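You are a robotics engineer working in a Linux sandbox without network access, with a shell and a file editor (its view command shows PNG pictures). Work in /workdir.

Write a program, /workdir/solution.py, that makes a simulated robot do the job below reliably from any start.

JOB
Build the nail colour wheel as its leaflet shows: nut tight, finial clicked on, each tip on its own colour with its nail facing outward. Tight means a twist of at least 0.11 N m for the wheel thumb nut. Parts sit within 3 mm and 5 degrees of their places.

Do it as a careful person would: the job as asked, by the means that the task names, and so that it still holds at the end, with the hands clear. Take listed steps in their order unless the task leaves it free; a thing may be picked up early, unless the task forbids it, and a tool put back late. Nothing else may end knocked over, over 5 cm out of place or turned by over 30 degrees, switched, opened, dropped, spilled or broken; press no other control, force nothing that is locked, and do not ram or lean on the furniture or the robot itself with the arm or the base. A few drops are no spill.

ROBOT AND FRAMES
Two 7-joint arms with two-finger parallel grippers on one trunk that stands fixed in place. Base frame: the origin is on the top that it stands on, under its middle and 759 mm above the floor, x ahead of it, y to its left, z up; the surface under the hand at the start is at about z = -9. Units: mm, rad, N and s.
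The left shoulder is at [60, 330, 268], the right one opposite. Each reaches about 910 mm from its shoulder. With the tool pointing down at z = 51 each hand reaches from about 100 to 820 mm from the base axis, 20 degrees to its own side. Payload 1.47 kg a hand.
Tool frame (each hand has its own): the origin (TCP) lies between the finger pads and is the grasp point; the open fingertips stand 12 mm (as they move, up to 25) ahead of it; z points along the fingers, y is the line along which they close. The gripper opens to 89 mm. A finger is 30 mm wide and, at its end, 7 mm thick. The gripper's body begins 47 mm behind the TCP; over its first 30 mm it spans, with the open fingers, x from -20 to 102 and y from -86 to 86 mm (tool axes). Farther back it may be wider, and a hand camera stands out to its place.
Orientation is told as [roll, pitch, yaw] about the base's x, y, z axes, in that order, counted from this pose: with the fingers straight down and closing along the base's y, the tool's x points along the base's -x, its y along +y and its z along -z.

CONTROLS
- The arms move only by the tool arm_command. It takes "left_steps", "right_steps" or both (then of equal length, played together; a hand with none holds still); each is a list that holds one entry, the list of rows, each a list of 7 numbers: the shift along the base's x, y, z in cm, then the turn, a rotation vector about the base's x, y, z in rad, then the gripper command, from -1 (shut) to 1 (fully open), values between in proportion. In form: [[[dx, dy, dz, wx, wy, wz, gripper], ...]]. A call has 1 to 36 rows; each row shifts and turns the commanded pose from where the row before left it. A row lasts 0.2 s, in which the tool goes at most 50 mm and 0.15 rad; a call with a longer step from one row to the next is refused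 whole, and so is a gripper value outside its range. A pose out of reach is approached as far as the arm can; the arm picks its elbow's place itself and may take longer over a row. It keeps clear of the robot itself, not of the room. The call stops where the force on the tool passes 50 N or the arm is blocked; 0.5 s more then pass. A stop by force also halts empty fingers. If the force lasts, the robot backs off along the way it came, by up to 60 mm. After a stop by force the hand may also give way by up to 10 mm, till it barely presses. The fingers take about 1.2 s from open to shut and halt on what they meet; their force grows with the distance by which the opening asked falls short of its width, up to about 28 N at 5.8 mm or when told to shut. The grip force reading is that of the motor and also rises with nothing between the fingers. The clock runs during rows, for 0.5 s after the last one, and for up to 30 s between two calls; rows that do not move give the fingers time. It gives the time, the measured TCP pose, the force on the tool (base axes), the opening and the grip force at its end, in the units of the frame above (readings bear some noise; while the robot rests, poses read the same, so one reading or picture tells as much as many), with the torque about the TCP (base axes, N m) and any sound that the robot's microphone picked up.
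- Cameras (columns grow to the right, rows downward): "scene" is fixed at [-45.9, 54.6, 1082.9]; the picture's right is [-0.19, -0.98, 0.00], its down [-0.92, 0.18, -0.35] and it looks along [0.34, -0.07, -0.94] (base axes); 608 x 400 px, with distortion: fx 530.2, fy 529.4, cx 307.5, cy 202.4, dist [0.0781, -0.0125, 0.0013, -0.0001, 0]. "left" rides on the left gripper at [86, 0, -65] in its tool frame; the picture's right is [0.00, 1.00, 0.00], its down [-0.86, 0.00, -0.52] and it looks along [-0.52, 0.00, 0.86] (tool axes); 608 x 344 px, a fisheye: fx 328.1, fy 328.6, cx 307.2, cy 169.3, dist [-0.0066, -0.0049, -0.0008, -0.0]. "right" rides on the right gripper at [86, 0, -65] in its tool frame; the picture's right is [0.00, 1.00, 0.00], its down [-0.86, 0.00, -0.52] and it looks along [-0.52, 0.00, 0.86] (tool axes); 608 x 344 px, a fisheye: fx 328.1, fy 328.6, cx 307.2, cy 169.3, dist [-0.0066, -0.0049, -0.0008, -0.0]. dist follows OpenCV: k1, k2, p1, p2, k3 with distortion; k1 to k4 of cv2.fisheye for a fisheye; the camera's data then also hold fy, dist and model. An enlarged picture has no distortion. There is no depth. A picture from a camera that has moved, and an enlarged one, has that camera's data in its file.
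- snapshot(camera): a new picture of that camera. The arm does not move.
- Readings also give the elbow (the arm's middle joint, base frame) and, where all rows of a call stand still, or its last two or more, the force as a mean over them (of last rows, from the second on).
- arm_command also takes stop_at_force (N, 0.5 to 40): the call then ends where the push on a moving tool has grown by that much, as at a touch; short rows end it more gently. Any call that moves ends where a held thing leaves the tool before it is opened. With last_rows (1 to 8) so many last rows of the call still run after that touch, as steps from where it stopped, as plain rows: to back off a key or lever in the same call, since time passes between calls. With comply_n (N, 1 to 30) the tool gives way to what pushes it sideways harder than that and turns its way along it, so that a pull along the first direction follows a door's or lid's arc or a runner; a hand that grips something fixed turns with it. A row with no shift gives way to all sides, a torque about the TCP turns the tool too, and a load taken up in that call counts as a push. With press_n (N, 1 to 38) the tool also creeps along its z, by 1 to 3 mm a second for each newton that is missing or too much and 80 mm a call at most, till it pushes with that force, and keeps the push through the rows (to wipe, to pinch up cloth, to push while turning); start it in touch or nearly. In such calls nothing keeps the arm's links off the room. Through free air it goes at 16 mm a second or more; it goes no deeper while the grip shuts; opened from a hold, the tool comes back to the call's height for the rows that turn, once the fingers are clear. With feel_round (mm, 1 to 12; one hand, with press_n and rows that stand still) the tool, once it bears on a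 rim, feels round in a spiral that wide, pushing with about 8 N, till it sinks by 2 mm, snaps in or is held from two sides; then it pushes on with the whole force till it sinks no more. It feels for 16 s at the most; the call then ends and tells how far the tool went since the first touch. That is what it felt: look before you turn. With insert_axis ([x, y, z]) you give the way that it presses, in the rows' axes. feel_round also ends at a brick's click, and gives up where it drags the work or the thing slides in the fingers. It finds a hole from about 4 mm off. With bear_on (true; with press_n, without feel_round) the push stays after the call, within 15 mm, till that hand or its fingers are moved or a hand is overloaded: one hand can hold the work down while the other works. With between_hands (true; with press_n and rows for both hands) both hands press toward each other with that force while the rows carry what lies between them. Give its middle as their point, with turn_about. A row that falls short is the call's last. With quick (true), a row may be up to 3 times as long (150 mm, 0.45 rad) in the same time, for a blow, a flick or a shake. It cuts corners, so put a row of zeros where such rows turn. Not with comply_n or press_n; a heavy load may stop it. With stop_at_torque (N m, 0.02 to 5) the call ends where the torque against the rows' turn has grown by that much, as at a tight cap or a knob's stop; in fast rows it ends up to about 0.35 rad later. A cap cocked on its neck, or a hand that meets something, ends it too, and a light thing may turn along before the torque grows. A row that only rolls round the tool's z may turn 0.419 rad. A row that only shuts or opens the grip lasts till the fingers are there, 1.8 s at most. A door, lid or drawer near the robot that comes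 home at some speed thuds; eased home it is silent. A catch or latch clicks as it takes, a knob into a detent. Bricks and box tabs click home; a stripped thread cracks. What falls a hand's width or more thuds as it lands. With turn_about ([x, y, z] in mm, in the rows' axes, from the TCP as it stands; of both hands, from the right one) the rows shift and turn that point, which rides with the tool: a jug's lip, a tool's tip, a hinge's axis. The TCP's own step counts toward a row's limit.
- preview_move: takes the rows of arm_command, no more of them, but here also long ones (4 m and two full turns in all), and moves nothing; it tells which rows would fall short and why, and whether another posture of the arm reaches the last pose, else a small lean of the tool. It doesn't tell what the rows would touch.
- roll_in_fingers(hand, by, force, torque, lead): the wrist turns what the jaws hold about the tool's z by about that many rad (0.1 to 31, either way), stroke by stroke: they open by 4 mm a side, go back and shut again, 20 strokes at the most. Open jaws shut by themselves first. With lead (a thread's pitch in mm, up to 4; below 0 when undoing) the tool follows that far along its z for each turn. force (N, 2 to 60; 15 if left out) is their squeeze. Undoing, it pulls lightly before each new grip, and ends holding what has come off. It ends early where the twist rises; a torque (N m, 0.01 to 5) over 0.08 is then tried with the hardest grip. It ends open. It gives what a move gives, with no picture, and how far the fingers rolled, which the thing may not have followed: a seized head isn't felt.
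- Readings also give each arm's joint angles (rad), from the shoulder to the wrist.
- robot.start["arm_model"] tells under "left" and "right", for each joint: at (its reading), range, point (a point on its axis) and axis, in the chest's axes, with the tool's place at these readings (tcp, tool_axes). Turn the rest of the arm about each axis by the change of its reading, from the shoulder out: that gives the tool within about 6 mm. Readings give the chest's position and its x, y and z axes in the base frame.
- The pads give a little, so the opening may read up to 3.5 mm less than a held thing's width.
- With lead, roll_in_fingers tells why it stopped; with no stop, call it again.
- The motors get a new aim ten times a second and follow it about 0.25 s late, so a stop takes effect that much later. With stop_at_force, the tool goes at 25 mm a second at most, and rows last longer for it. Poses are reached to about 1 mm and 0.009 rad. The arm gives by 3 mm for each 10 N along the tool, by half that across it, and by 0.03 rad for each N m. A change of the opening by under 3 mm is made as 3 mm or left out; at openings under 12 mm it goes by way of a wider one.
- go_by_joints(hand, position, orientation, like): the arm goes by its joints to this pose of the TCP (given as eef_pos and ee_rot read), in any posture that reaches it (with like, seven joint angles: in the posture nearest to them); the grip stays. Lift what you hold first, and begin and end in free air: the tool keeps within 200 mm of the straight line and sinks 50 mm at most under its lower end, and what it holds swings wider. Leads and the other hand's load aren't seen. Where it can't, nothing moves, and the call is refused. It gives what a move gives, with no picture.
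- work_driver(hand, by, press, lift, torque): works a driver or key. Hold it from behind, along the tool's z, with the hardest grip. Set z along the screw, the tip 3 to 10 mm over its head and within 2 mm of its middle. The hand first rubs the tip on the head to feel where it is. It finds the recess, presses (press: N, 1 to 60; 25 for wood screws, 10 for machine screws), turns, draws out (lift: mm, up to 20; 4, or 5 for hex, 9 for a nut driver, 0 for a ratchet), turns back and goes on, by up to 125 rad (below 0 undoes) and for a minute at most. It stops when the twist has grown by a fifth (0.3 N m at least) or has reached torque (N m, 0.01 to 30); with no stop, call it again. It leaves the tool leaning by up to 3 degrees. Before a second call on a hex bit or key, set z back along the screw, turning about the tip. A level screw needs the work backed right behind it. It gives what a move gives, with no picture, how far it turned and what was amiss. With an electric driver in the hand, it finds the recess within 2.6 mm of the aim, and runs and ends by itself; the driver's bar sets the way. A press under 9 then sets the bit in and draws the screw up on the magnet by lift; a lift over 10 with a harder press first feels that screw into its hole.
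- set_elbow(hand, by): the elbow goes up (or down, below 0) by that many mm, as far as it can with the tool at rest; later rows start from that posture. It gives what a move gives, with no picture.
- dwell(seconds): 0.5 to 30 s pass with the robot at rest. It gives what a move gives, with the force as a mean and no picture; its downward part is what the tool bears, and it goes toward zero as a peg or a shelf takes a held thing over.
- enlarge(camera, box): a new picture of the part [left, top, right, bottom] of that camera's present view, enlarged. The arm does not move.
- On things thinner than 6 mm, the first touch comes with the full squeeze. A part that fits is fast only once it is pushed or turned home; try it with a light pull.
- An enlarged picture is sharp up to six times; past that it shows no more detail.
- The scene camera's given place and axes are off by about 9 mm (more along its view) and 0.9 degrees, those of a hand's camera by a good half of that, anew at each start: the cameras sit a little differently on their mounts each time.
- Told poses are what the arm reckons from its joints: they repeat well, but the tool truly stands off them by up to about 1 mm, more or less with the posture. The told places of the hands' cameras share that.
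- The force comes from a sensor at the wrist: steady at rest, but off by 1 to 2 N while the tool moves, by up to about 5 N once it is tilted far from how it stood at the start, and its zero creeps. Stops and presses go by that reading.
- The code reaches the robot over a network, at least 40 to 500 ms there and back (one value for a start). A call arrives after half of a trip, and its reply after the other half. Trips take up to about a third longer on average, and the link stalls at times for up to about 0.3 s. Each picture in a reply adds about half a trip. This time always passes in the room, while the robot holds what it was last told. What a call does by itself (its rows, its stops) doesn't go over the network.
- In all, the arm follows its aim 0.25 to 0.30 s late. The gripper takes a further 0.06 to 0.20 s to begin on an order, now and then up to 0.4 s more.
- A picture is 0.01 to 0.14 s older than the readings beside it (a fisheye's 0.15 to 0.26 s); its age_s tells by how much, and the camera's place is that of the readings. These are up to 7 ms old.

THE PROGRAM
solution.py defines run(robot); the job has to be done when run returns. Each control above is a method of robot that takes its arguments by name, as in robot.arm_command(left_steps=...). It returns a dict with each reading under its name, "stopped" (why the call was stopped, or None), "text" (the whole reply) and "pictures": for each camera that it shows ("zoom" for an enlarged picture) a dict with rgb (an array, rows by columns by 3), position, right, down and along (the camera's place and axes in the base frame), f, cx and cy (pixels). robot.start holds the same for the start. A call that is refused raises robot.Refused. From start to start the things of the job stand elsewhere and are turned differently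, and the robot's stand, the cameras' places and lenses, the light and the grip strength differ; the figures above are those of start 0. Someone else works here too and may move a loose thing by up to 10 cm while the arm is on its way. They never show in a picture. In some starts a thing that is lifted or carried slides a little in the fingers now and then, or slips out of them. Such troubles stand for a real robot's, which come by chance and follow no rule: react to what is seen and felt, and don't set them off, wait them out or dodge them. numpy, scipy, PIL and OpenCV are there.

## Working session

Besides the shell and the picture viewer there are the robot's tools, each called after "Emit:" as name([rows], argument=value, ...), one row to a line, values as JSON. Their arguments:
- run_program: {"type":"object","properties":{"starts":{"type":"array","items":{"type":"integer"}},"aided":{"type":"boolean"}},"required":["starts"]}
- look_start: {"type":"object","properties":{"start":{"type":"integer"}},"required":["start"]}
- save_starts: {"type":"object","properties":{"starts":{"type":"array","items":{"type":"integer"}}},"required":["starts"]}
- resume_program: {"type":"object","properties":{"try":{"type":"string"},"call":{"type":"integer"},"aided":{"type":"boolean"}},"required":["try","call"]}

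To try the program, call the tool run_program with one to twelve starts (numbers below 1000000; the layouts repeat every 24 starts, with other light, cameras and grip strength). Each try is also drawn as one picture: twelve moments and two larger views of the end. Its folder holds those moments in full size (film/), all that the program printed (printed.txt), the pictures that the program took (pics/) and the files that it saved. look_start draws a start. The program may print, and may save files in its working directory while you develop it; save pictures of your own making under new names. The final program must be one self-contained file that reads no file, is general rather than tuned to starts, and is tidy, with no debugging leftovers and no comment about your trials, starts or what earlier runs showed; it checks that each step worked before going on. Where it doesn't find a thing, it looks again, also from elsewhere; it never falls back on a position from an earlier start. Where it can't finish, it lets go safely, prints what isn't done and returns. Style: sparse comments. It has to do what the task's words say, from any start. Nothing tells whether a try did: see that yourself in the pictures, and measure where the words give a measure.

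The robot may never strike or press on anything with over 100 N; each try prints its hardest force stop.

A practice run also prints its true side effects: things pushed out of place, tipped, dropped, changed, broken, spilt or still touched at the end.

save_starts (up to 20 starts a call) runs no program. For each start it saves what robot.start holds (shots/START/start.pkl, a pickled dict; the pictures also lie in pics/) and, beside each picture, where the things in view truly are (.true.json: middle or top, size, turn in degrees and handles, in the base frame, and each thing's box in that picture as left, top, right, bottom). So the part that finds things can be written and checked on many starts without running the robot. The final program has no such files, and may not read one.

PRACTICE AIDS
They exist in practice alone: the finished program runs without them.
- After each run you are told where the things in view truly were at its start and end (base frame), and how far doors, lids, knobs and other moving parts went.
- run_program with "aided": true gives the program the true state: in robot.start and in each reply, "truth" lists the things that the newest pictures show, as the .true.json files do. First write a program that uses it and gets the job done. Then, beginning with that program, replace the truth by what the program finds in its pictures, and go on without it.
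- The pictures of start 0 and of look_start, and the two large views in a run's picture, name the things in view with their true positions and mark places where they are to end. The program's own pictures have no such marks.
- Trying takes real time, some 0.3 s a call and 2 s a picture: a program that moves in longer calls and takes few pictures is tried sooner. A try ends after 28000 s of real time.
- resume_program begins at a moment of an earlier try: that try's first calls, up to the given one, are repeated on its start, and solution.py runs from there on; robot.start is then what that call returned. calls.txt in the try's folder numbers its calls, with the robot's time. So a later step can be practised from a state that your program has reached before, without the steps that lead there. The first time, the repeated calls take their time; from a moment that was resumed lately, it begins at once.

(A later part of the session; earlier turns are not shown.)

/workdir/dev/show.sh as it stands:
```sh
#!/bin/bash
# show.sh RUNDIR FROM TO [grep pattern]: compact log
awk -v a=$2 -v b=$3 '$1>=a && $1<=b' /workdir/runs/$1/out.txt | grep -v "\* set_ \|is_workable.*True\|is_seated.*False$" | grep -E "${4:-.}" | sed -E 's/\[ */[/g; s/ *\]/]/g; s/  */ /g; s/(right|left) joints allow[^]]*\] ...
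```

Emit:
run_program(starts=[144,147,151,153,155,156,158,159,162,163,164,166], aided=true)

```text
start 144: the program ran to its end; ended at 1384 s after 928 calls; force stops 0; side effects: none; picture: runs/031_start144/film.png
truly, at the start (base frame, mm): wheel foot middle [279.0, 94.0, 47.0], turned -97.0 degrees; wheel collar middle [142.0, 116.0, 3.0], turned -82.0 degrees; shade wheel middle [241.0, 372.0, 11.0], turned 88.0 degrees; shade tip middle [398.0, -222.0, 25.0], turned -42.0 degrees; shade tip middle [276.0, -363.0, 17.0], turned -4.0 degrees; shade tip middle [139.0, -6.0, 1.0], turned -89.0 degrees; shade tip middle [356.0, -230.0, 25.0], turned 48.0 degrees; shade tip middle [299.0, -185.0, 25.0], turned 34.0 degrees; shade tip middle [469.0, -259.0, 1.0], turned 104.0 degrees; shade tip middle [102.0, -208.0, 17.0], turned -78.0 degrees; shade tip middle [356.0, -272.0, 25.0], turned -85.0 degrees; shade tip middle [166.0, -225.0, 17.0], turned 108.0 degrees; shade tip middle [230.0, -49.0, 25.0], turned 88.0 degrees; wheel thumb nut middle [224.0, 241.0, 7.0], turned -124.0 degrees; wheel finial middle [321.0, 254.0, 12.0], turned 103.0 degrees; colour wheel leaflet middle [512.0, 140.0, 125.0], turned -87.0 degrees
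truly, at the end (base frame, mm): wheel foot middle [321.0, 62.0, 47.0], turned -94.0 degrees; wheel collar middle [321.0, 62.0, 31.0], turned 9.0 degrees; shade wheel middle [241.0, 372.0, 11.0], turned 88.0 degrees; shade tip middle [398.0, -222.0, 25.0], turned -42.0 degrees; shade tip middle [276.0, -363.0, 17.0], turned -4.0 degrees; shade tip middle [139.0, -6.0, 1.0], turned -89.0 degrees; shade tip middle [356.0, -230.0, 25.0], turned 48.0 degrees; shade tip middle [299.0, -185.0, 25.0], turned 34.0 degrees; shade tip middle [469.0, -259.0, 1.0], turned 104.0 degrees; shade tip middle [102.0, -208.0, 17.0], turned -78.0 degrees; shade tip middle [356.0, -272.0, 25.0], turned -85.0 degrees; shade tip middle [166.0, -225.0, 17.0], turned 108.0 degrees; shade tip middle [230.0, -49.0, 25.0], turned 88.0 degrees; wheel thumb nut middle [224.0, 241.0, 7.0], turned -124.0 degrees; wheel finial middle [317.0, 253.0, 12.0], turned 155.0 degrees
Not in place: collar, wheel, nut, finial, teal, green, yellow, orange, red, black, brown, pink, purple, blue

start 147: the program ran to its end; ended at 3337 s after 2032 calls; force stops 0; side effects: none; picture: runs/031_start147/film.png
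truly, at the start (base frame, mm): wheel foot middle [340.0, 321.0, 48.0], turned -103.0 degrees; wheel collar middle [335.0, 420.0, 16.0], turned -16.0 degrees; shade wheel middle [311.0, 602.0, 12.0], turned -121.0 degrees; shade tip middle [350.0, 67.0, 25.0], turned -167.0 degrees; shade tip middle [64.0, -48.0, 17.0], turned -158.0 degrees; shade tip middle [285.0, -4.0, 25.0], turned 171.0 degrees; shade tip middle [396.0, 0.0, 1.0], turned -105.0 degrees; shade tip middle [276.0, 97.0, 25.0], turned 101.0 degrees; shade tip middle [199.0, 192.0, 25.0], turned 168.0 degrees; shade tip middle [93.0, 68.0, 17.0], turned 125.0 degrees; shade tip middle [208.0, 141.0, 25.0], turned 104.0 degrees; shade tip middle [200.0, -103.0, 17.0], turned 77.0 degrees; shade tip middle [232.0, 180.0, 25.0], turned -128.0 degrees; wheel thumb nut middle [233.0, 325.0, 8.0], turned -76.0 degrees; wheel finial middle [436.0, 460.0, 13.0], turned -141.0 degrees; colour wheel leaflet middle [556.0, 247.0, 125.0], turned -104.0 degrees
truly, at the end (base frame, mm): wheel foot middle [351.0, 495.0, 48.0], turned -105.0 degrees; wheel collar middle [351.0, 495.0, 32.0], turned 0.0 degrees; shade wheel middle [351.0, 495.0, 58.0], turned -23.0 degrees; shade tip middle [325.0, 436.0, 76.0], turned -24.0 degrees; shade tip middle [366.0, 433.0, 76.0], turned 14.0 degrees; shade tip middle [399.0, 453.0, 76.0], turned 49.0 degrees; shade tip middle [415.0, 489.0, 76.0], turned 86.0 degrees; shade tip middle [406.0, 527.0, 76.0], turned 121.0 degrees; shade tip middle [376.0, 554.0, 76.0], turned 157.0 degrees; shade tip middle [337.0, 557.0, 76.0], turned -166.0 degrees; shade tip middle [303.0, 537.0, 76.0], turned -131.0 degrees; shade tip middle [288.0, 501.0, 76.0], turned -94.0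 degrees; shade tip middle [296.0, 462.0, 76.0], turned -60.0 degrees; wheel thumb nut middle [351.0, 495.0, 77.0], turned -75.0 degrees; wheel finial middle [351.0, 495.0, 101.0], turned 163.0 degrees
The colour wheel is built.

start 151: the program ran to its end; ended at 3110 s after 1931 calls; force stops 0; side effects: none; picture: runs/031_start151/film.png
truly, at the start (base frame, mm): wheel foot middle [333.0, -361.0, 47.0], turned -11.0 degrees; wheel collar middle [271.0, -243.0, 16.0], turned -174.0 degrees; shade wheel middle [137.0, -106.0, 12.0], turned -39.0 degrees; shade tip middle [697.0, -409.0, 26.0], turned 99.0 degrees; shade tip middle [520.0, -595.0, 18.0], turned 114.0 degrees; shade tip middle [661.0, -368.0, 26.0], turned -92.0 degrees; shade tip middle [403.0, -240.0, 26.0], turned 136.0 degrees; shade tip middle [561.0, -365.0, 26.0], turned 28.0 degrees; shade tip middle [490.0, -359.0, 26.0], turned 34.0 degrees; shade tip middle [689.0, -561.0, 18.0], turned 2.0 degrees; shade tip middle [475.0, -396.0, 26.0], turned -59.0 degrees; shade tip middle [490.0, -628.0, 18.0], turned 165.0 degrees; shade tip middle [597.0, -339.0, 26.0], turned -101.0 degrees; wheel thumb nut middle [329.0, -192.0, 9.0], turned 5.0 degrees; wheel finial middle [418.0, -126.0, 5.0], turned 83.0 degrees; colour wheel leaflet middle [493.0, -38.0, 126.0], turned -36.0 degrees
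truly, at the end (base frame, mm): wheel foot middle [393.0, -310.0, 48.0], turned -18.0 degrees; wheel collar middle [393.0, -310.0, 32.0], turned 171.0 degrees; shade wheel middle [393.0, -310.0, 58.0], turned -165.0 degrees; shade tip middle [377.0, -249.0, 77.0], turned -164.0 degrees; shade tip middle [343.0, -270.0, 77.0], turned -129.0 degrees; shade tip middle [329.0, -307.0, 77.0], turned -92.0 degrees; shade tip middle [339.0, -345.0, 77.0], turned -57.0 degrees; shade tip middle [369.0, -370.0, 77.0], turned -22.0 degrees; shade tip middle [409.0, -372.0, 77.0], turned 14.0 degrees; shade tip middle [442.0, -351.0, 77.0], turned 51.0 degrees; shade tip middle [456.0, -314.0, 77.0], turned 86.0 degrees; shade tip middle [446.0, -276.0, 77.0], turned 123.0 degrees; shade tip middle [416.0, -251.0, 77.0], turned 158.0 degrees; wheel thumb nut middle [393.0, -310.0, 77.0], turned 7.0 degrees; wheel finial middle [393.0, -310.0, 101.0], turned -172.0 degrees
The colour wheel is built.

start 153: the program ran to its end; ended at 3416 s after 2244 calls; force stops 0; side effects: none; picture: runs/031_start153/film.png
truly, at the start (base frame, mm): wheel foot middle [382.0, 282.0, 51.0], turned 155.0 degrees; wheel collar middle [461.0, 459.0, 8.0], turned 34.0 degrees; shade wheel middle [607.0, 505.0, 15.0], turned -87.0 degrees; shade tip middle [128.0, 183.0, 5.0], turned -141.0 degrees; shade tip middle [248.0, 177.0, 29.0], turned 97.0 degrees; shade tip middle [472.0, 363.0, 29.0], turned 156.0 degrees; shade tip middle [236.0, 285.0, 5.0], turned 38.0 degrees; shade tip middle [220.0, -44.0, 29.0], turned 141.0 degrees; shade tip middle [214.0, 131.0, 29.0], turned 52.0 degrees; shade tip middle [249.0, 36.0, 29.0], turned 166.0 degrees; shade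 tip middle [51.0, 151.0, 21.0], turned -166.0 degrees; shade tip middle [176.0, -19.0, 29.0], turned -175.0 degrees; wheel thumb nut middle [526.0, 362.0, 12.0], turned -139.0 degrees; wheel finial middle [522.0, 300.0, 16.0], turned 120.0 degrees; colour wheel leaflet middle [576.0, 82.0, 129.0], turned -142.0 degrees; wheel board middle [428.0, 262.0, 0.0], turned -139.0 degrees
truly, at the end (base frame, mm): wheel foot middle [472.0, 350.0, 51.0], turned 155.0 degrees; wheel collar middle [472.0, 350.0, 35.0], turned 77.0 degrees; shade wheel middle [472.0, 350.0, 61.0], turned -79.0 degrees; shade tip middle [409.0, 337.0, 80.0], turned -79.0 degrees; shade tip middle [428.0, 302.0, 80.0], turned -43.0 degrees; shade tip middle [464.0, 286.0, 80.0], turned -8.0 degrees; shade tip middle [503.0, 294.0, 80.0], turned 30.0 degrees; shade tip middle [529.0, 323.0, 80.0], turned 65.0 degrees; shade tip middle [534.0, 362.0, 80.0], turned 102.0 degrees; shade tip middle [515.0, 397.0, 80.0], turned 137.0 degrees; shade tip middle [479.0, 413.0, 80.0], turned 174.0 degrees; shade tip middle [440.0, 405.0, 80.0], turned -150.0 degrees; shade tip middle [413.0, 376.0, 80.0], turned -113.0 degrees; wheel thumb nut middle [472.0, 350.0, 80.0], turned -160.0 degrees; wheel finial middle [472.0, 350.0, 105.0], turned -80.0 degrees
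The colour wheel is built.

start 155: the program ran to its end; ended at 4264 s after 2329 calls; force stops 0; side effects: none; picture: runs/031_start155/film.png
truly, at the start (base frame, mm): wheel foot middle [243.0, 395.0, 49.0], turned 64.0 degrees; wheel collar middle [249.0, 540.0, 17.0], turned 80.0 degrees; shade wheel middle [283.0, 681.0, 13.0], turned -116.0 degrees; shade tip middle [257.0, 207.0, 27.0], turned -102.0 degrees; shade tip middle [106.0, -42.0, 19.0], turned 57.0 degrees; shade tip middle [221.0, 224.0, 27.0], turned -8.0 degrees; shade tip middle [244.0, 160.0, 27.0], turned -47.0 degrees; shade tip middle [386.0, 105.0, 27.0], turned 108.0 degrees; shade tip middle [379.0, 43.0, 27.0], turned -100.0 degrees; shade tip middle [154.0, -38.0, 19.0], turned -145.0 degrees; shade tip middle [305.0, 262.0, 27.0], turned 89.0 degrees; shade tip middle [43.0, 119.0, 19.0], turned -158.0 degrees; shade tip middle [442.0, 13.0, 3.0], turned 94.0 degrees; wheel thumb nut middle [264.0, 281.0, 10.0], turned -32.0 degrees; wheel finial middle [394.0, 258.0, 14.0], turned -8.0 degrees; colour wheel leaflet middle [548.0, 355.0, 127.0], turned -97.0 degrees
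truly, at the end (base frame, mm): wheel foot middle [343.0, 515.0, 49.0], turned 60.0 degrees; wheel collar middle [343.0, 514.0, 33.0], turned -10.0 degrees; shade wheel middle [344.0, 515.0, 59.0], turned 167.0 degrees; shade tip middle [359.0, 577.0, 78.0], turned 168.0 degrees; shade tip middle [319.0, 573.0, 78.0], turned -166.0 degrees; shade tip middle [289.0, 548.0, 78.0], turned -121.0 degrees; shade tip middle [280.0, 509.0, 78.0], turned -85.0 degrees; shade tip middle [296.0, 473.0, 78.0], turned -38.0 degrees; shade tip middle [329.0, 452.0, 78.0], turned -15.0 degrees; shade tip middle [369.0, 456.0, 78.0], turned 22.0 degrees; shade tip middle [398.0, 482.0, 78.0], turned 59.0 degrees; shade tip middle [407.0, 520.0, 78.0], turned 94.0 degrees; shade tip middle [393.0, 556.0, 78.0], turned 131.0 degrees; wheel thumb nut middle [343.0, 515.0, 78.0], turned 31.0 degrees; wheel finial middle [343.0, 515.0, 103.0], turned 12.0 degrees; wheel board middle [314.0, 375.0, -2.0], turned -93.0 degrees
CRASH SystemError('time cap')

start 156: the program ran to its end; ended at 2743 s after 1734 calls; force stops 0; side effects: none; picture: runs/031_start156/film.png
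truly, at the start (base frame, mm): wheel foot middle [457.0, 252.0, 51.0], turned -140.0 degrees; wheel collar middle [344.0, 278.0, 19.0], turned -75.0 degrees; shade wheel middle [655.0, 460.0, 15.0], turned -140.0 degrees; shade tip middle [316.0, 194.0, 29.0], turned 132.0 degrees; shade tip middle [152.0, 110.0, 29.0], turned 8.0 degrees; shade tip middle [214.0, 34.0, 29.0], turned -167.0 degrees; shade tip middle [293.0, 24.0, 29.0], turned -52.0 degrees; shade tip middle [279.0, 138.0, 29.0], turned -26.0 degrees; shade tip middle [276.0, -56.0, 4.0], turned 37.0 degrees; shade tip middle [151.0, 249.0, 21.0], turned 3.0 degrees; shade tip middle [277.0, 221.0, 29.0], turned 37.0 degrees; shade tip middle [164.0, 205.0, 21.0], turned 160.0 degrees; shade tip middle [369.0, 191.0, 29.0], turned 123.0 degrees; wheel thumb nut middle [485.0, 359.0, 11.0], turned -104.0 degrees; wheel finial middle [709.0, 302.0, 8.0], turned 29.0 degrees; colour wheel leaflet middle [560.0, 62.0, 128.0], turned -136.0 degrees
truly, at the end (base frame, mm): wheel foot middle [390.0, 272.0, 51.0], turned -140.0 degrees; wheel collar middle [389.0, 272.0, 35.0], turned -101.0 degrees; shade wheel middle [390.0, 271.0, 61.0], turned -97.0 degrees; shade tip middle [326.0, 279.0, 80.0], turned -97.0 degrees; shade tip middle [334.0, 240.0, 80.0], turned -61.0 degrees; shade tip middle [363.0, 213.0, 80.0], turned -25.0 degrees; shade tip middle [402.0, 209.0, 80.0], turned 11.0 degrees; shade tip middle [436.0, 228.0, 80.0], turned 48.0 degrees; shade tip middle [453.0, 264.0, 80.0], turned 83.0 degrees; shade tip middle [445.0, 303.0, 80.0], turned 121.0 degrees; shade tip middle [416.0, 329.0, 80.0], turned 157.0 degrees; shade tip middle [377.0, 334.0, 80.0], turned -168.0 degrees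; shade tip middle [342.0, 314.0, 80.0], turned -132.0 degrees; wheel thumb nut middle [390.0, 272.0, 80.0], turned 12.0 degrees; wheel finial middle [390.0, 272.0, 104.0], turned 7.0 degrees
The colour wheel is built.

start 158: the program ran to its end; ended at 3184 s after 1838 calls; force stops 0; side effects: none; picture: runs/031_start158/film.png
truly, at the start (base frame, mm): wheel foot middle [339.0, -350.0, 45.0], turned -82.0 degrees; wheel collar middle [270.0, -227.0, 13.0], turned -16.0 degrees; shade wheel middle [238.0, -46.0, 9.0], turned 70.0 degrees; shade tip middle [295.0, -488.0, 23.0], turned -33.0 degrees; shade tip middle [253.0, -803.0, 15.0], turned 155.0 degrees; shade tip middle [250.0, -407.0, 23.0], turned -3.0 degrees; shade tip middle [289.0, -551.0, 23.0], turned -45.0 degrees; shade tip middle [209.0, -571.0, -1.0], turned -80.0 degrees; shade tip middle [440.0, -670.0, 23.0], turned -162.0 degrees; shade tip middle [126.0, -638.0, 15.0], turned -124.0 degrees; shade tip middle [345.0, -470.0, 23.0], turned 35.0 degrees; shade tip middle [174.0, -631.0, 15.0], turned 90.0 degrees; shade tip middle [364.0, -523.0, 23.0], turned 32.0 degrees; wheel thumb nut middle [244.0, -348.0, 6.0], turned 89.0 degrees; wheel finial middle [418.0, -177.0, 2.0], turned -5.0 degrees; colour wheel leaflet middle [562.0, -319.0, 123.0], turned -82.0 degrees
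truly, at the end (base frame, mm): wheel foot middle [374.0, -437.0, 45.0], turned -81.0 degrees; wheel collar middle [374.0, -437.0, 29.0], turned -167.0 degrees; shade wheel middle [373.0, -437.0, 55.0], turned -140.0 degrees; shade tip middle [332.0, -387.0, 74.0], turned -139.0 degrees; shade tip middle [311.0, -421.0, 74.0], turned -104.0 degrees; shade tip middle [314.0, -460.0, 74.0], turned -67.0 degrees; shade tip middle [339.0, -490.0, 74.0], turned -32.0 degrees; shade tip middle [377.0, -500.0, 74.0], turned 4.0 degrees; shade tip middle [414.0, -486.0, 74.0], turned 40.0 degrees; shade tip middle [435.0, -452.0, 74.0], turned 75.0 degrees; shade tip middle [432.0, -413.0, 74.0], turned 112.0 degrees; shade tip middle [407.0, -383.0, 74.0], turned 149.0 degrees; shade tip middle [369.0, -373.0, 74.0], turned -175.0 degrees; wheel thumb nut middle [374.0, -437.0, 74.0], turned -132.0 degrees; wheel finial middle [374.0, -437.0, 98.0], turned 17.0 degrees
The colour wheel is built.

start 159: the program ran to its end; ended at 3138 s after 1648 calls; force stops 0; side effects: none; picture: runs/031_start159/film.png
truly, at the start (base frame, mm): wheel foot middle [355.0, -261.0, 54.0], turned 43.0 degrees; wheel collar middle [484.0, -373.0, 22.0], turned -74.0 degrees; shade wheel middle [160.0, -128.0, 18.0], turned 63.0 degrees; shade tip middle [524.0, -397.0, 32.0], turned -36.0 degrees; shade tip middle [785.0, -496.0, 24.0], turned -176.0 degrees; shade tip middle [677.0, -302.0, 32.0], turned 123.0 degrees; shade tip middle [685.0, -405.0, 32.0], turned -114.0 degrees; shade tip middle [531.0, -354.0, 32.0], turned -52.0 degrees; shade tip middle [768.0, -355.0, 32.0], turned -89.0 degrees; shade tip middle [595.0, -404.0, 32.0], turned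 -32.0 degrees; shade tip middle [645.0, -388.0, 32.0], turned 49.0 degrees; shade tip middle [641.0, -573.0, 24.0], turned -116.0 degrees; shade tip middle [493.0, -299.0, 32.0], turned -62.0 degrees; wheel thumb nut middle [302.0, -160.0, 14.0], turned -33.0 degrees; wheel finial middle [600.0, -281.0, 19.0], turned -105.0 degrees; colour wheel leaflet middle [521.0, -21.0, 131.0], turned -32.0 degrees
truly, at the end (base frame, mm): wheel foot middle [420.0, -271.0, 54.0], turned 48.0 degrees; wheel collar middle [421.0, -271.0, 38.0], turned -71.0 degrees; shade wheel middle [421.0, -271.0, 64.0], turned 61.0 degrees; shade tip middle [477.0, -302.0, 83.0], turned 61.0 degrees; shade tip middle [484.0, -263.0, 83.0], turned 97.0 degrees; shade tip middle [468.0, -227.0, 83.0], turned 133.0 degrees; shade tip middle [433.0, -208.0, 83.0], turned 170.0 degrees; shade tip middle [394.0, -213.0, 83.0], turned -156.0 degrees; shade tip middle [365.0, -240.0, 83.0], turned -118.0 degrees; shade tip middle [357.0, -279.0, 83.0], turned -82.0 degrees; shade tip middle [374.0, -315.0, 83.0], turned -48.0 degrees; shade tip middle [409.0, -334.0, 83.0], turned -12.0 degrees; shade tip middle [448.0, -329.0, 83.0], turned 24.0 degrees; wheel thumb nut middle [420.0, -271.0, 83.0], turned -64.0 degrees; wheel finial middle [420.0, -271.0, 107.0], turned -144.0 degrees
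The colour wheel is built.

start 162: the program ran to its end; ended at 2937 s after 1830 calls; force stops 0; side effects: none; picture: runs/031_start162/film.png
truly, at the start (base frame, mm): wheel foot middle [336.0, 364.0, 54.0], turned -96.0 degrees; wheel collar middle [244.0, 418.0, 22.0], turned 103.0 degrees; shade wheel middle [338.0, 650.0, 18.0], turned -96.0 degrees; shade tip middle [415.0, 6.0, 7.0], turned 92.0 degrees; shade tip middle [168.0, -9.0, 23.0], turned 80.0 degrees; shade tip middle [228.0, 258.0, 31.0], turned -175.0 degrees; shade tip middle [314.0, 230.0, 31.0], turned -9.0 degrees; shade tip middle [224.0, 217.0, 31.0], turned -69.0 degrees; shade tip middle [325.0, 195.0, 31.0], turned -10.0 degrees; shade tip middle [92.0, 144.0, 23.0], turned 103.0 degrees; shade tip middle [310.0, 159.0, 31.0], turned 68.0 degrees; shade tip middle [114.0, 104.0, 23.0], turned -96.0 degrees; shade tip middle [368.0, 35.0, 31.0], turned 6.0 degrees; wheel thumb nut middle [268.0, 224.0, 14.0], turned -80.0 degrees; wheel finial middle [386.0, 178.0, 19.0], turned 148.0 degrees; colour wheel leaflet middle [548.0, 336.0, 131.0], turned -99.0 degrees
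truly, at the end (base frame, mm): wheel foot middle [309.0, 549.0, 54.0], turned -97.0 degrees; wheel collar middle [309.0, 549.0, 38.0], turned -166.0 degrees; shade wheel middle [309.0, 549.0, 64.0], turned -5.0 degrees; shade tip middle [304.0, 485.0, 82.0], turned -6.0 degrees; shade tip middle [342.0, 494.0, 82.0], turned 31.0 degrees; shade tip middle [368.0, 524.0, 82.0], turned 68.0 degrees; shade tip middle [371.0, 563.0, 82.0], turned 104.0 degrees; shade tip middle [351.0, 597.0, 82.0], turned 139.0 degrees; shade tip middle [314.0, 612.0, 82.0], turned 176.0 degrees; shade tip middle [276.0, 603.0, 82.0], turned -148.0 degrees; shade tip middle [250.0, 573.0, 82.0], turned -111.0 degrees; shade tip middle [267.0, 500.0, 82.0], turned -41.0 degrees; wheel thumb nut middle [309.0, 549.0, 83.0], turned -110.0 degrees; wheel finial middle [309.0, 549.0, 107.0], turned 128.0 degrees
The colour wheel is built.

start 163: the program ran to its end; ended at 2495 s after 1562 calls; force stops 0; side effects: none; picture: runs/031_start163/film.png
truly, at the start (base frame, mm): wheel foot middle [366.0, 331.0, 50.0], turned -97.0 degrees; wheel collar middle [279.0, 385.0, 18.0], turned 8.0 degrees; shade wheel middle [331.0, 615.0, 14.0], turned -173.0 degrees; shade tip middle [181.0, 181.0, 4.0], turned 81.0 degrees; shade tip middle [226.0, 22.0, 28.0], turned 158.0 degrees; shade tip middle [255.0, 138.0, 28.0], turned -87.0 degrees; shade tip middle [380.0, 10.0, 28.0], turned -29.0 degrees; shade tip middle [265.0, 218.0, 28.0], turned 134.0 degrees; shade tip middle [314.0, 204.0, 28.0], turned 71.0 degrees; shade tip middle [265.0, 22.0, 28.0], turned -17.0 degrees; shade tip middle [425.0, 73.0, 20.0], turned 12.0 degrees; shade tip middle [140.0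, 11.0, 20.0], turned -141.0 degrees; shade tip middle [259.0, 324.0, 28.0], turned 161.0 degrees; wheel thumb nut middle [314.0, 431.0, 11.0], turned 3.0 degrees; wheel finial middle [436.0, 458.0, 15.0], turned 175.0 degrees; wheel board middle [346.0, 334.0, -1.0], turned -97.0 degrees
truly, at the end (base frame, mm): wheel foot middle [389.0, 348.0, 50.0], turned -96.0 degrees; wheel collar middle [389.0, 348.0, 34.0], turned 126.0 degrees; shade wheel middle [389.0, 348.0, 60.0], turned 150.0 degrees; shade tip middle [420.0, 404.0, 79.0], turned 150.0 degrees; shade tip middle [381.0, 411.0, 79.0], turned -171.0 degrees; shade tip middle [345.0, 395.0, 79.0], turned -137.0 degrees; shade tip middle [326.0, 361.0, 79.0], turned -100.0 degrees; shade tip middle [330.0, 322.0, 79.0], turned -66.0 degrees; shade tip middle [357.0, 292.0, 79.0], turned -31.0 degrees; shade tip middle [396.0, 285.0, 79.0], turned 8.0 degrees; shade tip middle [432.0, 301.0, 79.0], turned 43.0 degrees; shade tip middle [451.0, 336.0, 79.0], turned 78.0 degrees; shade tip middle [447.0, 375.0, 79.0], turned 115.0 degrees; wheel thumb nut middle [389.0, 348.0, 79.0], turned -159.0 degrees; wheel finial middle [389.0, 348.0, 104.0], turned -11.0 degrees
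The colour wheel is built.

start 164: the program ran to its end; ended at 1429 s after 900 calls; force stops 0; side effects: none; picture: runs/031_start164/film.png
truly, at the start (base frame, mm): wheel foot middle [351.0, -231.0, 52.0], turned 141.0 degrees; wheel collar middle [261.0, -293.0, 20.0], turned 26.0 degrees; shade wheel middle [143.0, -110.0, 16.0], turned -37.0 degrees; shade tip middle [418.0, -428.0, 29.0], turned -117.0 degrees; shade tip middle [648.0, -541.0, 29.0], turned 80.0 degrees; shade tip middle [544.0, -400.0, 29.0], turned -57.0 degrees; shade tip middle [459.0, -327.0, 29.0], turned -149.0 degrees; shade tip middle [621.0, -474.0, 29.0], turned -149.0 degrees; shade tip middle [490.0, -380.0, 29.0], turned -73.0 degrees; shade tip middle [467.0, -578.0, 21.0], turned 105.0 degrees; shade tip middle [642.0, -305.0, 5.0], turned -30.0 degrees; shade tip middle [546.0, -598.0, 21.0], turned 155.0 degrees; shade tip middle [428.0, -288.0, 29.0], turned 128.0 degrees; wheel thumb nut middle [398.0, -383.0, 12.0], turned 18.0 degrees; wheel finial middle [469.0, -246.0, 16.0], turned -8.0 degrees; colour wheel leaflet middle [493.0, -80.0, 129.0], turned -41.0 degrees
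truly, at the end (base frame, mm): wheel foot middle [372.0, -232.0, 52.0], turned 141.0 degrees; wheel collar middle [371.0, -233.0, 36.0], turned 38.0 degrees; shade wheel middle [371.0, -232.0, 62.0], turned -49.0 degrees; shade tip middle [418.0, -428.0, 29.0], turned -117.0 degrees; shade tip middle [648.0, -541.0, 29.0], turned 80.0 degrees; shade tip middle [544.0, -400.0, 29.0], turned -57.0 degrees; shade tip middle [459.0, -327.0, 29.0], turned -149.0 degrees; shade tip middle [622.0, -474.0, 29.0], turned -149.0 degrees; shade tip middle [490.0, -380.0, 29.0], turned -73.0 degrees; shade tip middle [467.0, -578.0, 21.0], turned 105.0 degrees; shade tip middle [642.0, -305.0, 5.0], turned -30.0 degrees; shade tip middle [546.0, -598.0, 21.0], turned 155.0 degrees; shade tip middle [534.0, -481.0, 29.0], turned 81.0 degrees; wheel thumb nut middle [372.0, -232.0, 81.0], turned -177.0 degrees; wheel finial middle [445.0, -220.0, 21.0], turned 2.0 degrees
Not in place: finial, teal, green, yellow, orange, red, black, brown, pink, purple, blue

start 166: the program ran to its end; ended at 2650 s after 1852 calls; force stops 0; side effects: none; picture: runs/031_start166/film.png
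truly, at the start (base frame, mm): wheel foot middle [308.0, -135.0, 52.0], turned 114.0 degrees; wheel collar middle [187.0, -169.0, 8.0], turned -77.0 degrees; shade wheel middle [249.0, 147.0, 16.0], turned 165.0 degrees; shade tip middle [418.0, -486.0, 30.0], turned -149.0 degrees; shade tip middle [244.0, -506.0, 22.0], turned 83.0 degrees; shade tip middle [375.0, -421.0, 30.0], turned -113.0 degrees; shade tip middle [256.0, -347.0, 30.0], turned 22.0 degrees; shade tip middle [293.0, -251.0, 30.0], turned -137.0 degrees; shade tip middle [291.0, -320.0, 30.0], turned 169.0 degrees; shade tip middle [142.0, -545.0, 22.0], turned 39.0 degrees; shade tip middle [481.0, -476.0, 30.0], turned -71.0 degrees; shade tip middle [190.0, -500.0, 22.0], turned 139.0 degrees; shade tip middle [251.0, -264.0, 30.0], turned -175.0 degrees; wheel thumb nut middle [351.0, -280.0, 13.0], turned -115.0 degrees; wheel finial middle [410.0, -238.0, 17.0], turned 71.0 degrees; colour wheel leaflet middle [549.0, -93.0, 130.0], turned -80.0 degrees
truly, at the end (base frame, mm): wheel foot middle [349.0, -112.0, 52.0], turned 113.0 degrees; wheel collar middle [349.0, -112.0, 36.0], turned -179.0 degrees; shade wheel middle [349.0, -112.0, 62.0], turned 156.0 degrees; shade tip middle [375.0, -54.0, 81.0], turned 156.0 degrees; shade tip middle [335.0, -49.0, 81.0], turned -167.0 degrees; shade tip middle [301.0, -69.0, 81.0], turned -132.0 degrees; shade tip middle [285.0, -105.0, 81.0], turned -97.0 degrees; shade tip middle [293.0, -143.0, 81.0], turned -61.0 degrees; shade tip middle [322.0, -170.0, 81.0], turned -24.0 degrees; shade tip middle [361.0, -174.0, 81.0], turned 10.0 degrees; shade tip middle [396.0, -155.0, 81.0], turned 47.0 degrees; shade tip middle [412.0,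 -119.0, 81.0], turned 84.0 degrees; shade tip middle [404.0, -80.0, 81.0], turned 123.0 degrees; wheel thumb nut middle [349.0, -112.0, 81.0], turned 53.0 degrees; wheel finial middle [349.0, -112.0, 105.0], turned 71.0 degrees
The colour wheel is built.
```

```bash
cd /workdir && wc -l dev/src/*.py && cat dev/s.sh && ls runs | tail -15
```

```text
   107 dev/src/00_geometry.py
   111 dev/src/10_shapes.py
   112 dev/src/11_parts.py
   158 dev/src/20_views.py
   301 dev/src/30_fit.py
   231 dev/src/40_arm.py
   125 dev/src/50_space.py
   346 dev/src/60_eyes.py
   287 dev/src/70_plan.py
   318 dev/src/80_hands.py
   195 dev/src/90_job.py
  2291 total
#!/bin/bash
# s.sh RUN FROM TO [regex]: denser log
/workdir/dev/show.sh "$@" | grep -v 'go_b\|recover\|Trying\| add ' | sed -E "s/'control', 'call.*_answer'\]//; s/'shift_part', 'try_moving', '<genexpr>', //" | awk '{k=$3" "$4" "$5; if(k==p && $3=="is_workable"){c++}else{if(c)print "   (x"c" more)"; c=0; print}; p=k}'
030_start1021
030_start1025
030_start1031
031_start144
031_start147
031_start151
031_start153
031_start155
031_start156
031_start158
031_start159
031_start162
031_start163
031_start164
031_start166
```

```bash
cd /workdir && cat dev/src/90_job.py
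```

```text
# ---------------------------------------------------------------- the job

TIME_LIMIT = 9000
NUT_TORQUE = 0.16
CLICKING_FORCES = (12, 18, 24, 29, 34, 38)
# How far the hand is moved to ease each newton of sideways push.
SIDEWAYS_GIVE = 0.15
# How far a tip may be turned from facing outward when it is put on, and at the last check.
NEAT_TURN, FAIR_TURN = 0.045, 0.062


class Job(Handler):
    def __init__(self, robot):
        super().__init__(robot)
        self.failures = (Trouble, robot.Refused)
        self.allowed_turn = NEAT_TURN

    def persist(self, step, *arguments, tries=20):
        """Repeats a step until it reports that it is done, or keeps failing in the same way."""
        setbacks = Counter()
        for _ in range(tries):
            if 5 in setbacks.values() or any(arm.reply['time'] > TIME_LIMIT for arm in self.arms):
                break
            try:
                if self.lost_at is not None:
                    self.seek()
                if step(*arguments):
                    return True
            except Gone:
                break
            except self.failures as trouble:
                print(f'Trying again: {trouble}')
                setbacks[str(trouble)] += 1
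                self.regroup(isinstance(trouble, NoWay))
        return False

    def regroup(self, unwind):
        for _ in range(3):
            with contextlib.suppress(*self.failures):
                self.recover()
                if unwind and self.active:
                    self.unwind(self.active)
                return

    def find(self, name):
        if name not in self.parts:
            self.seek()
        if name not in self.parts:
            raise Gone(f'the {name} is not to be seen')
        return self.parts[name]

    def make_room(self):
        """Moves one part away from the building site; True once none is left there."""
        for part in self.crowd(self.site):
            if not self.stack or part.name not in ('wheel', *self.stubborn):
                self.shift_part(part, onto_stack=False)
                return False
        return True

    def stand_foot(self):
        """Sees that the foot stands level where an arm can work all round it."""
        foot = self.find('foot')
        self.locate(self.handiest(foot.middle), foot)
        self.choose_site()
        if norm(self.site - foot.pose[:3, 3]) < 1:
            self.stack = [foot]
            return True
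        if not any(self.make_room() for _ in LEAFLET_ORDER):
            raise Trouble('the way for the foot is not free')
        goals = [(frame(self.site) @ turn(Z * bearing(foot.pose[:3, 0])), 0)]
        for arm in self.arms_from(self.builder):
            for move in self.moves(arm, foot, side_grasps(foot, (0, -15, 15, -30, 30)), 12, lambda grasp: goals)[:12]:
                if self.is_workable(arm, foot, move):
                    self.pick(arm, foot, move.grasp)
                    self.haul_foot(arm, move.goal)
                    return False
        raise NoWay('the foot cannot be reached')

    def haul_foot(self, arm, goal):
        """The foot is heavy, so it is carried just clear of the board."""
        foot, end = arm.held, frame(6 * Z) @ goal @ arm.grasp
        start = frame((*arm.aim[:2, 3], end[2, 3] + 60 * tilt_of(foot.pose)), end[:3, :3])
        if arm.move(start, step=4) or arm.move(end, step=10):
            self.release(arm)
        else:
            self.set_down(arm, goal)

    def is_seated(self, part):
        offset = inverse(self.seat(part)) @ part.pose
        if part.kind != 'tip':
            return norm(offset[:2, 3]) < 3 and -3 < offset[2, 3] < SEATS[part.kind][2] + 3 and tilt_of(offset) < 0.15
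        on_wheel = inverse(self.parts['wheel'].pose) @ part.pose
        facing = wrap(bearing(on_wheel[:3, 0]) - bearing(on_wheel[:3, 3]))
        return (abs(norm(on_wheel[:2, 3]) - PEG_RING) < 2 and abs(offset[1, 3]) < 15 and abs(offset[2, 3]) < 2
                and np.hypot(tilt_of(offset), facing) < self.allowed_turn)

    def add(self, name):
        """Takes a part one step nearer to its seat; True once it is there for good."""
        if not self.stack and not self.stand_foot():
            return False
        part = self.find(name)
        if part in self.stack:
            return True
        if not self.is_seated(part):
            if name == 'wheel' and not self.make_room():
                return False
            self.shift_part(part, onto_stack=True)
            if not self.is_seated(part):
                return False
        if name == 'nut':
            self.tighten(self.builder)
        if name == 'finial':
            self.click(self.builder)
        if name != 'wheel':
            part.pose = self.seat(part)
        self.stack.append(part)
        return True

    def inspect(self, name):
        """Measures a part and the stack with the same camera, so that their heights compare."""
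        self.get_bearings(self.builder)
        self.locate(self.builder, self.find(name))

    def height_over_seat(self, part):
        self.inspect(part.name)
        return part.pose[2, 3] - self.seat(part)[2, 3]

    def tighten(self, arm):
        nut = self.parts['nut']
        self.come_down_on_post(arm, nut, nut.pose[2, 3] - self.seat(nut)[2, 3] + 4, 38)
        tight = any('rose to the torque' in arm.control('roll_in_fingers', by=31, lead=1.0, torque=NUT_TORQUE)
                    for _ in range(6))
        self.withdraw(arm)
        if self.height_over_seat(nut) > 2 or not tight:
            raise Trouble('the nut is not tight')

    def click(self, arm):
        finial = self.parts['finial']
        self.come_down_on_post(arm, finial, finial.pose[2, 3] - self.seat(finial)[2, 3] + 35, 0)
        for force in CLICKING_FORCES:
            eased = frame(SIDEWAYS_GIVE * arm.force * (1, 1, 0)) @ arm.aim
            if arm.play([eased] * 6, press_n=force) or arm.heard_snap:
                break
        self.withdraw(arm)
        if self.height_over_seat(finial) > (3.0 if arm.heard_snap else 1.0):
            raise Trouble('the finial has not clicked on')

    def recheck(self, name):
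        """Looks at a tip once more, and mends what the later work has disturbed."""
        self.unstack(name)
        self.attempt(self.inspect, name)
        self.persist(self.add, name)

    def attempt(self, step, *arguments):
        """Runs a step that has no result until it gets through."""
        self.persist(lambda: step(*arguments) is None, tries=3)

    def take_stock(self):
        self.go_to_rest()
        views = self.sweep()
        self.survey(views)
        self.attempt(self.hunt_everywhere, views)

    def assemble(self):
        """Adds what is not on yet; False if a part that the later ones need cannot be put on."""
        return all(self.persist(self.add, name) or name in SHADES for name in LEAFLET_ORDER)

    def build(self):
        self.take_stock()
        self.attempt(self.seek)
        if self.assemble():
            self.allowed_turn = FAIR_TURN
            self.attempt(self.measure_stack, self.builder)
            for name in SHADES:
                self.recheck(name)
            self.assemble()

    def stand_clear(self):
        if self.leaflet is None:
            return
        self.regroup(unwind=False)
        with contextlib.suppress(*self.failures):
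            self.use(None)


def run(robot):
    job = Job(robot)
    try:
        job.build()
    except job.failures as trouble:
        print(f'Stopped: {trouble}')
    finally:
        job.stand_clear()
    undone = [name for name in LEAFLET_ORDER if not job.is_mounted(name)]
    print(f'Not in place: {", ".join(undone)}' if undone else 'The colour wheel is built.')
```

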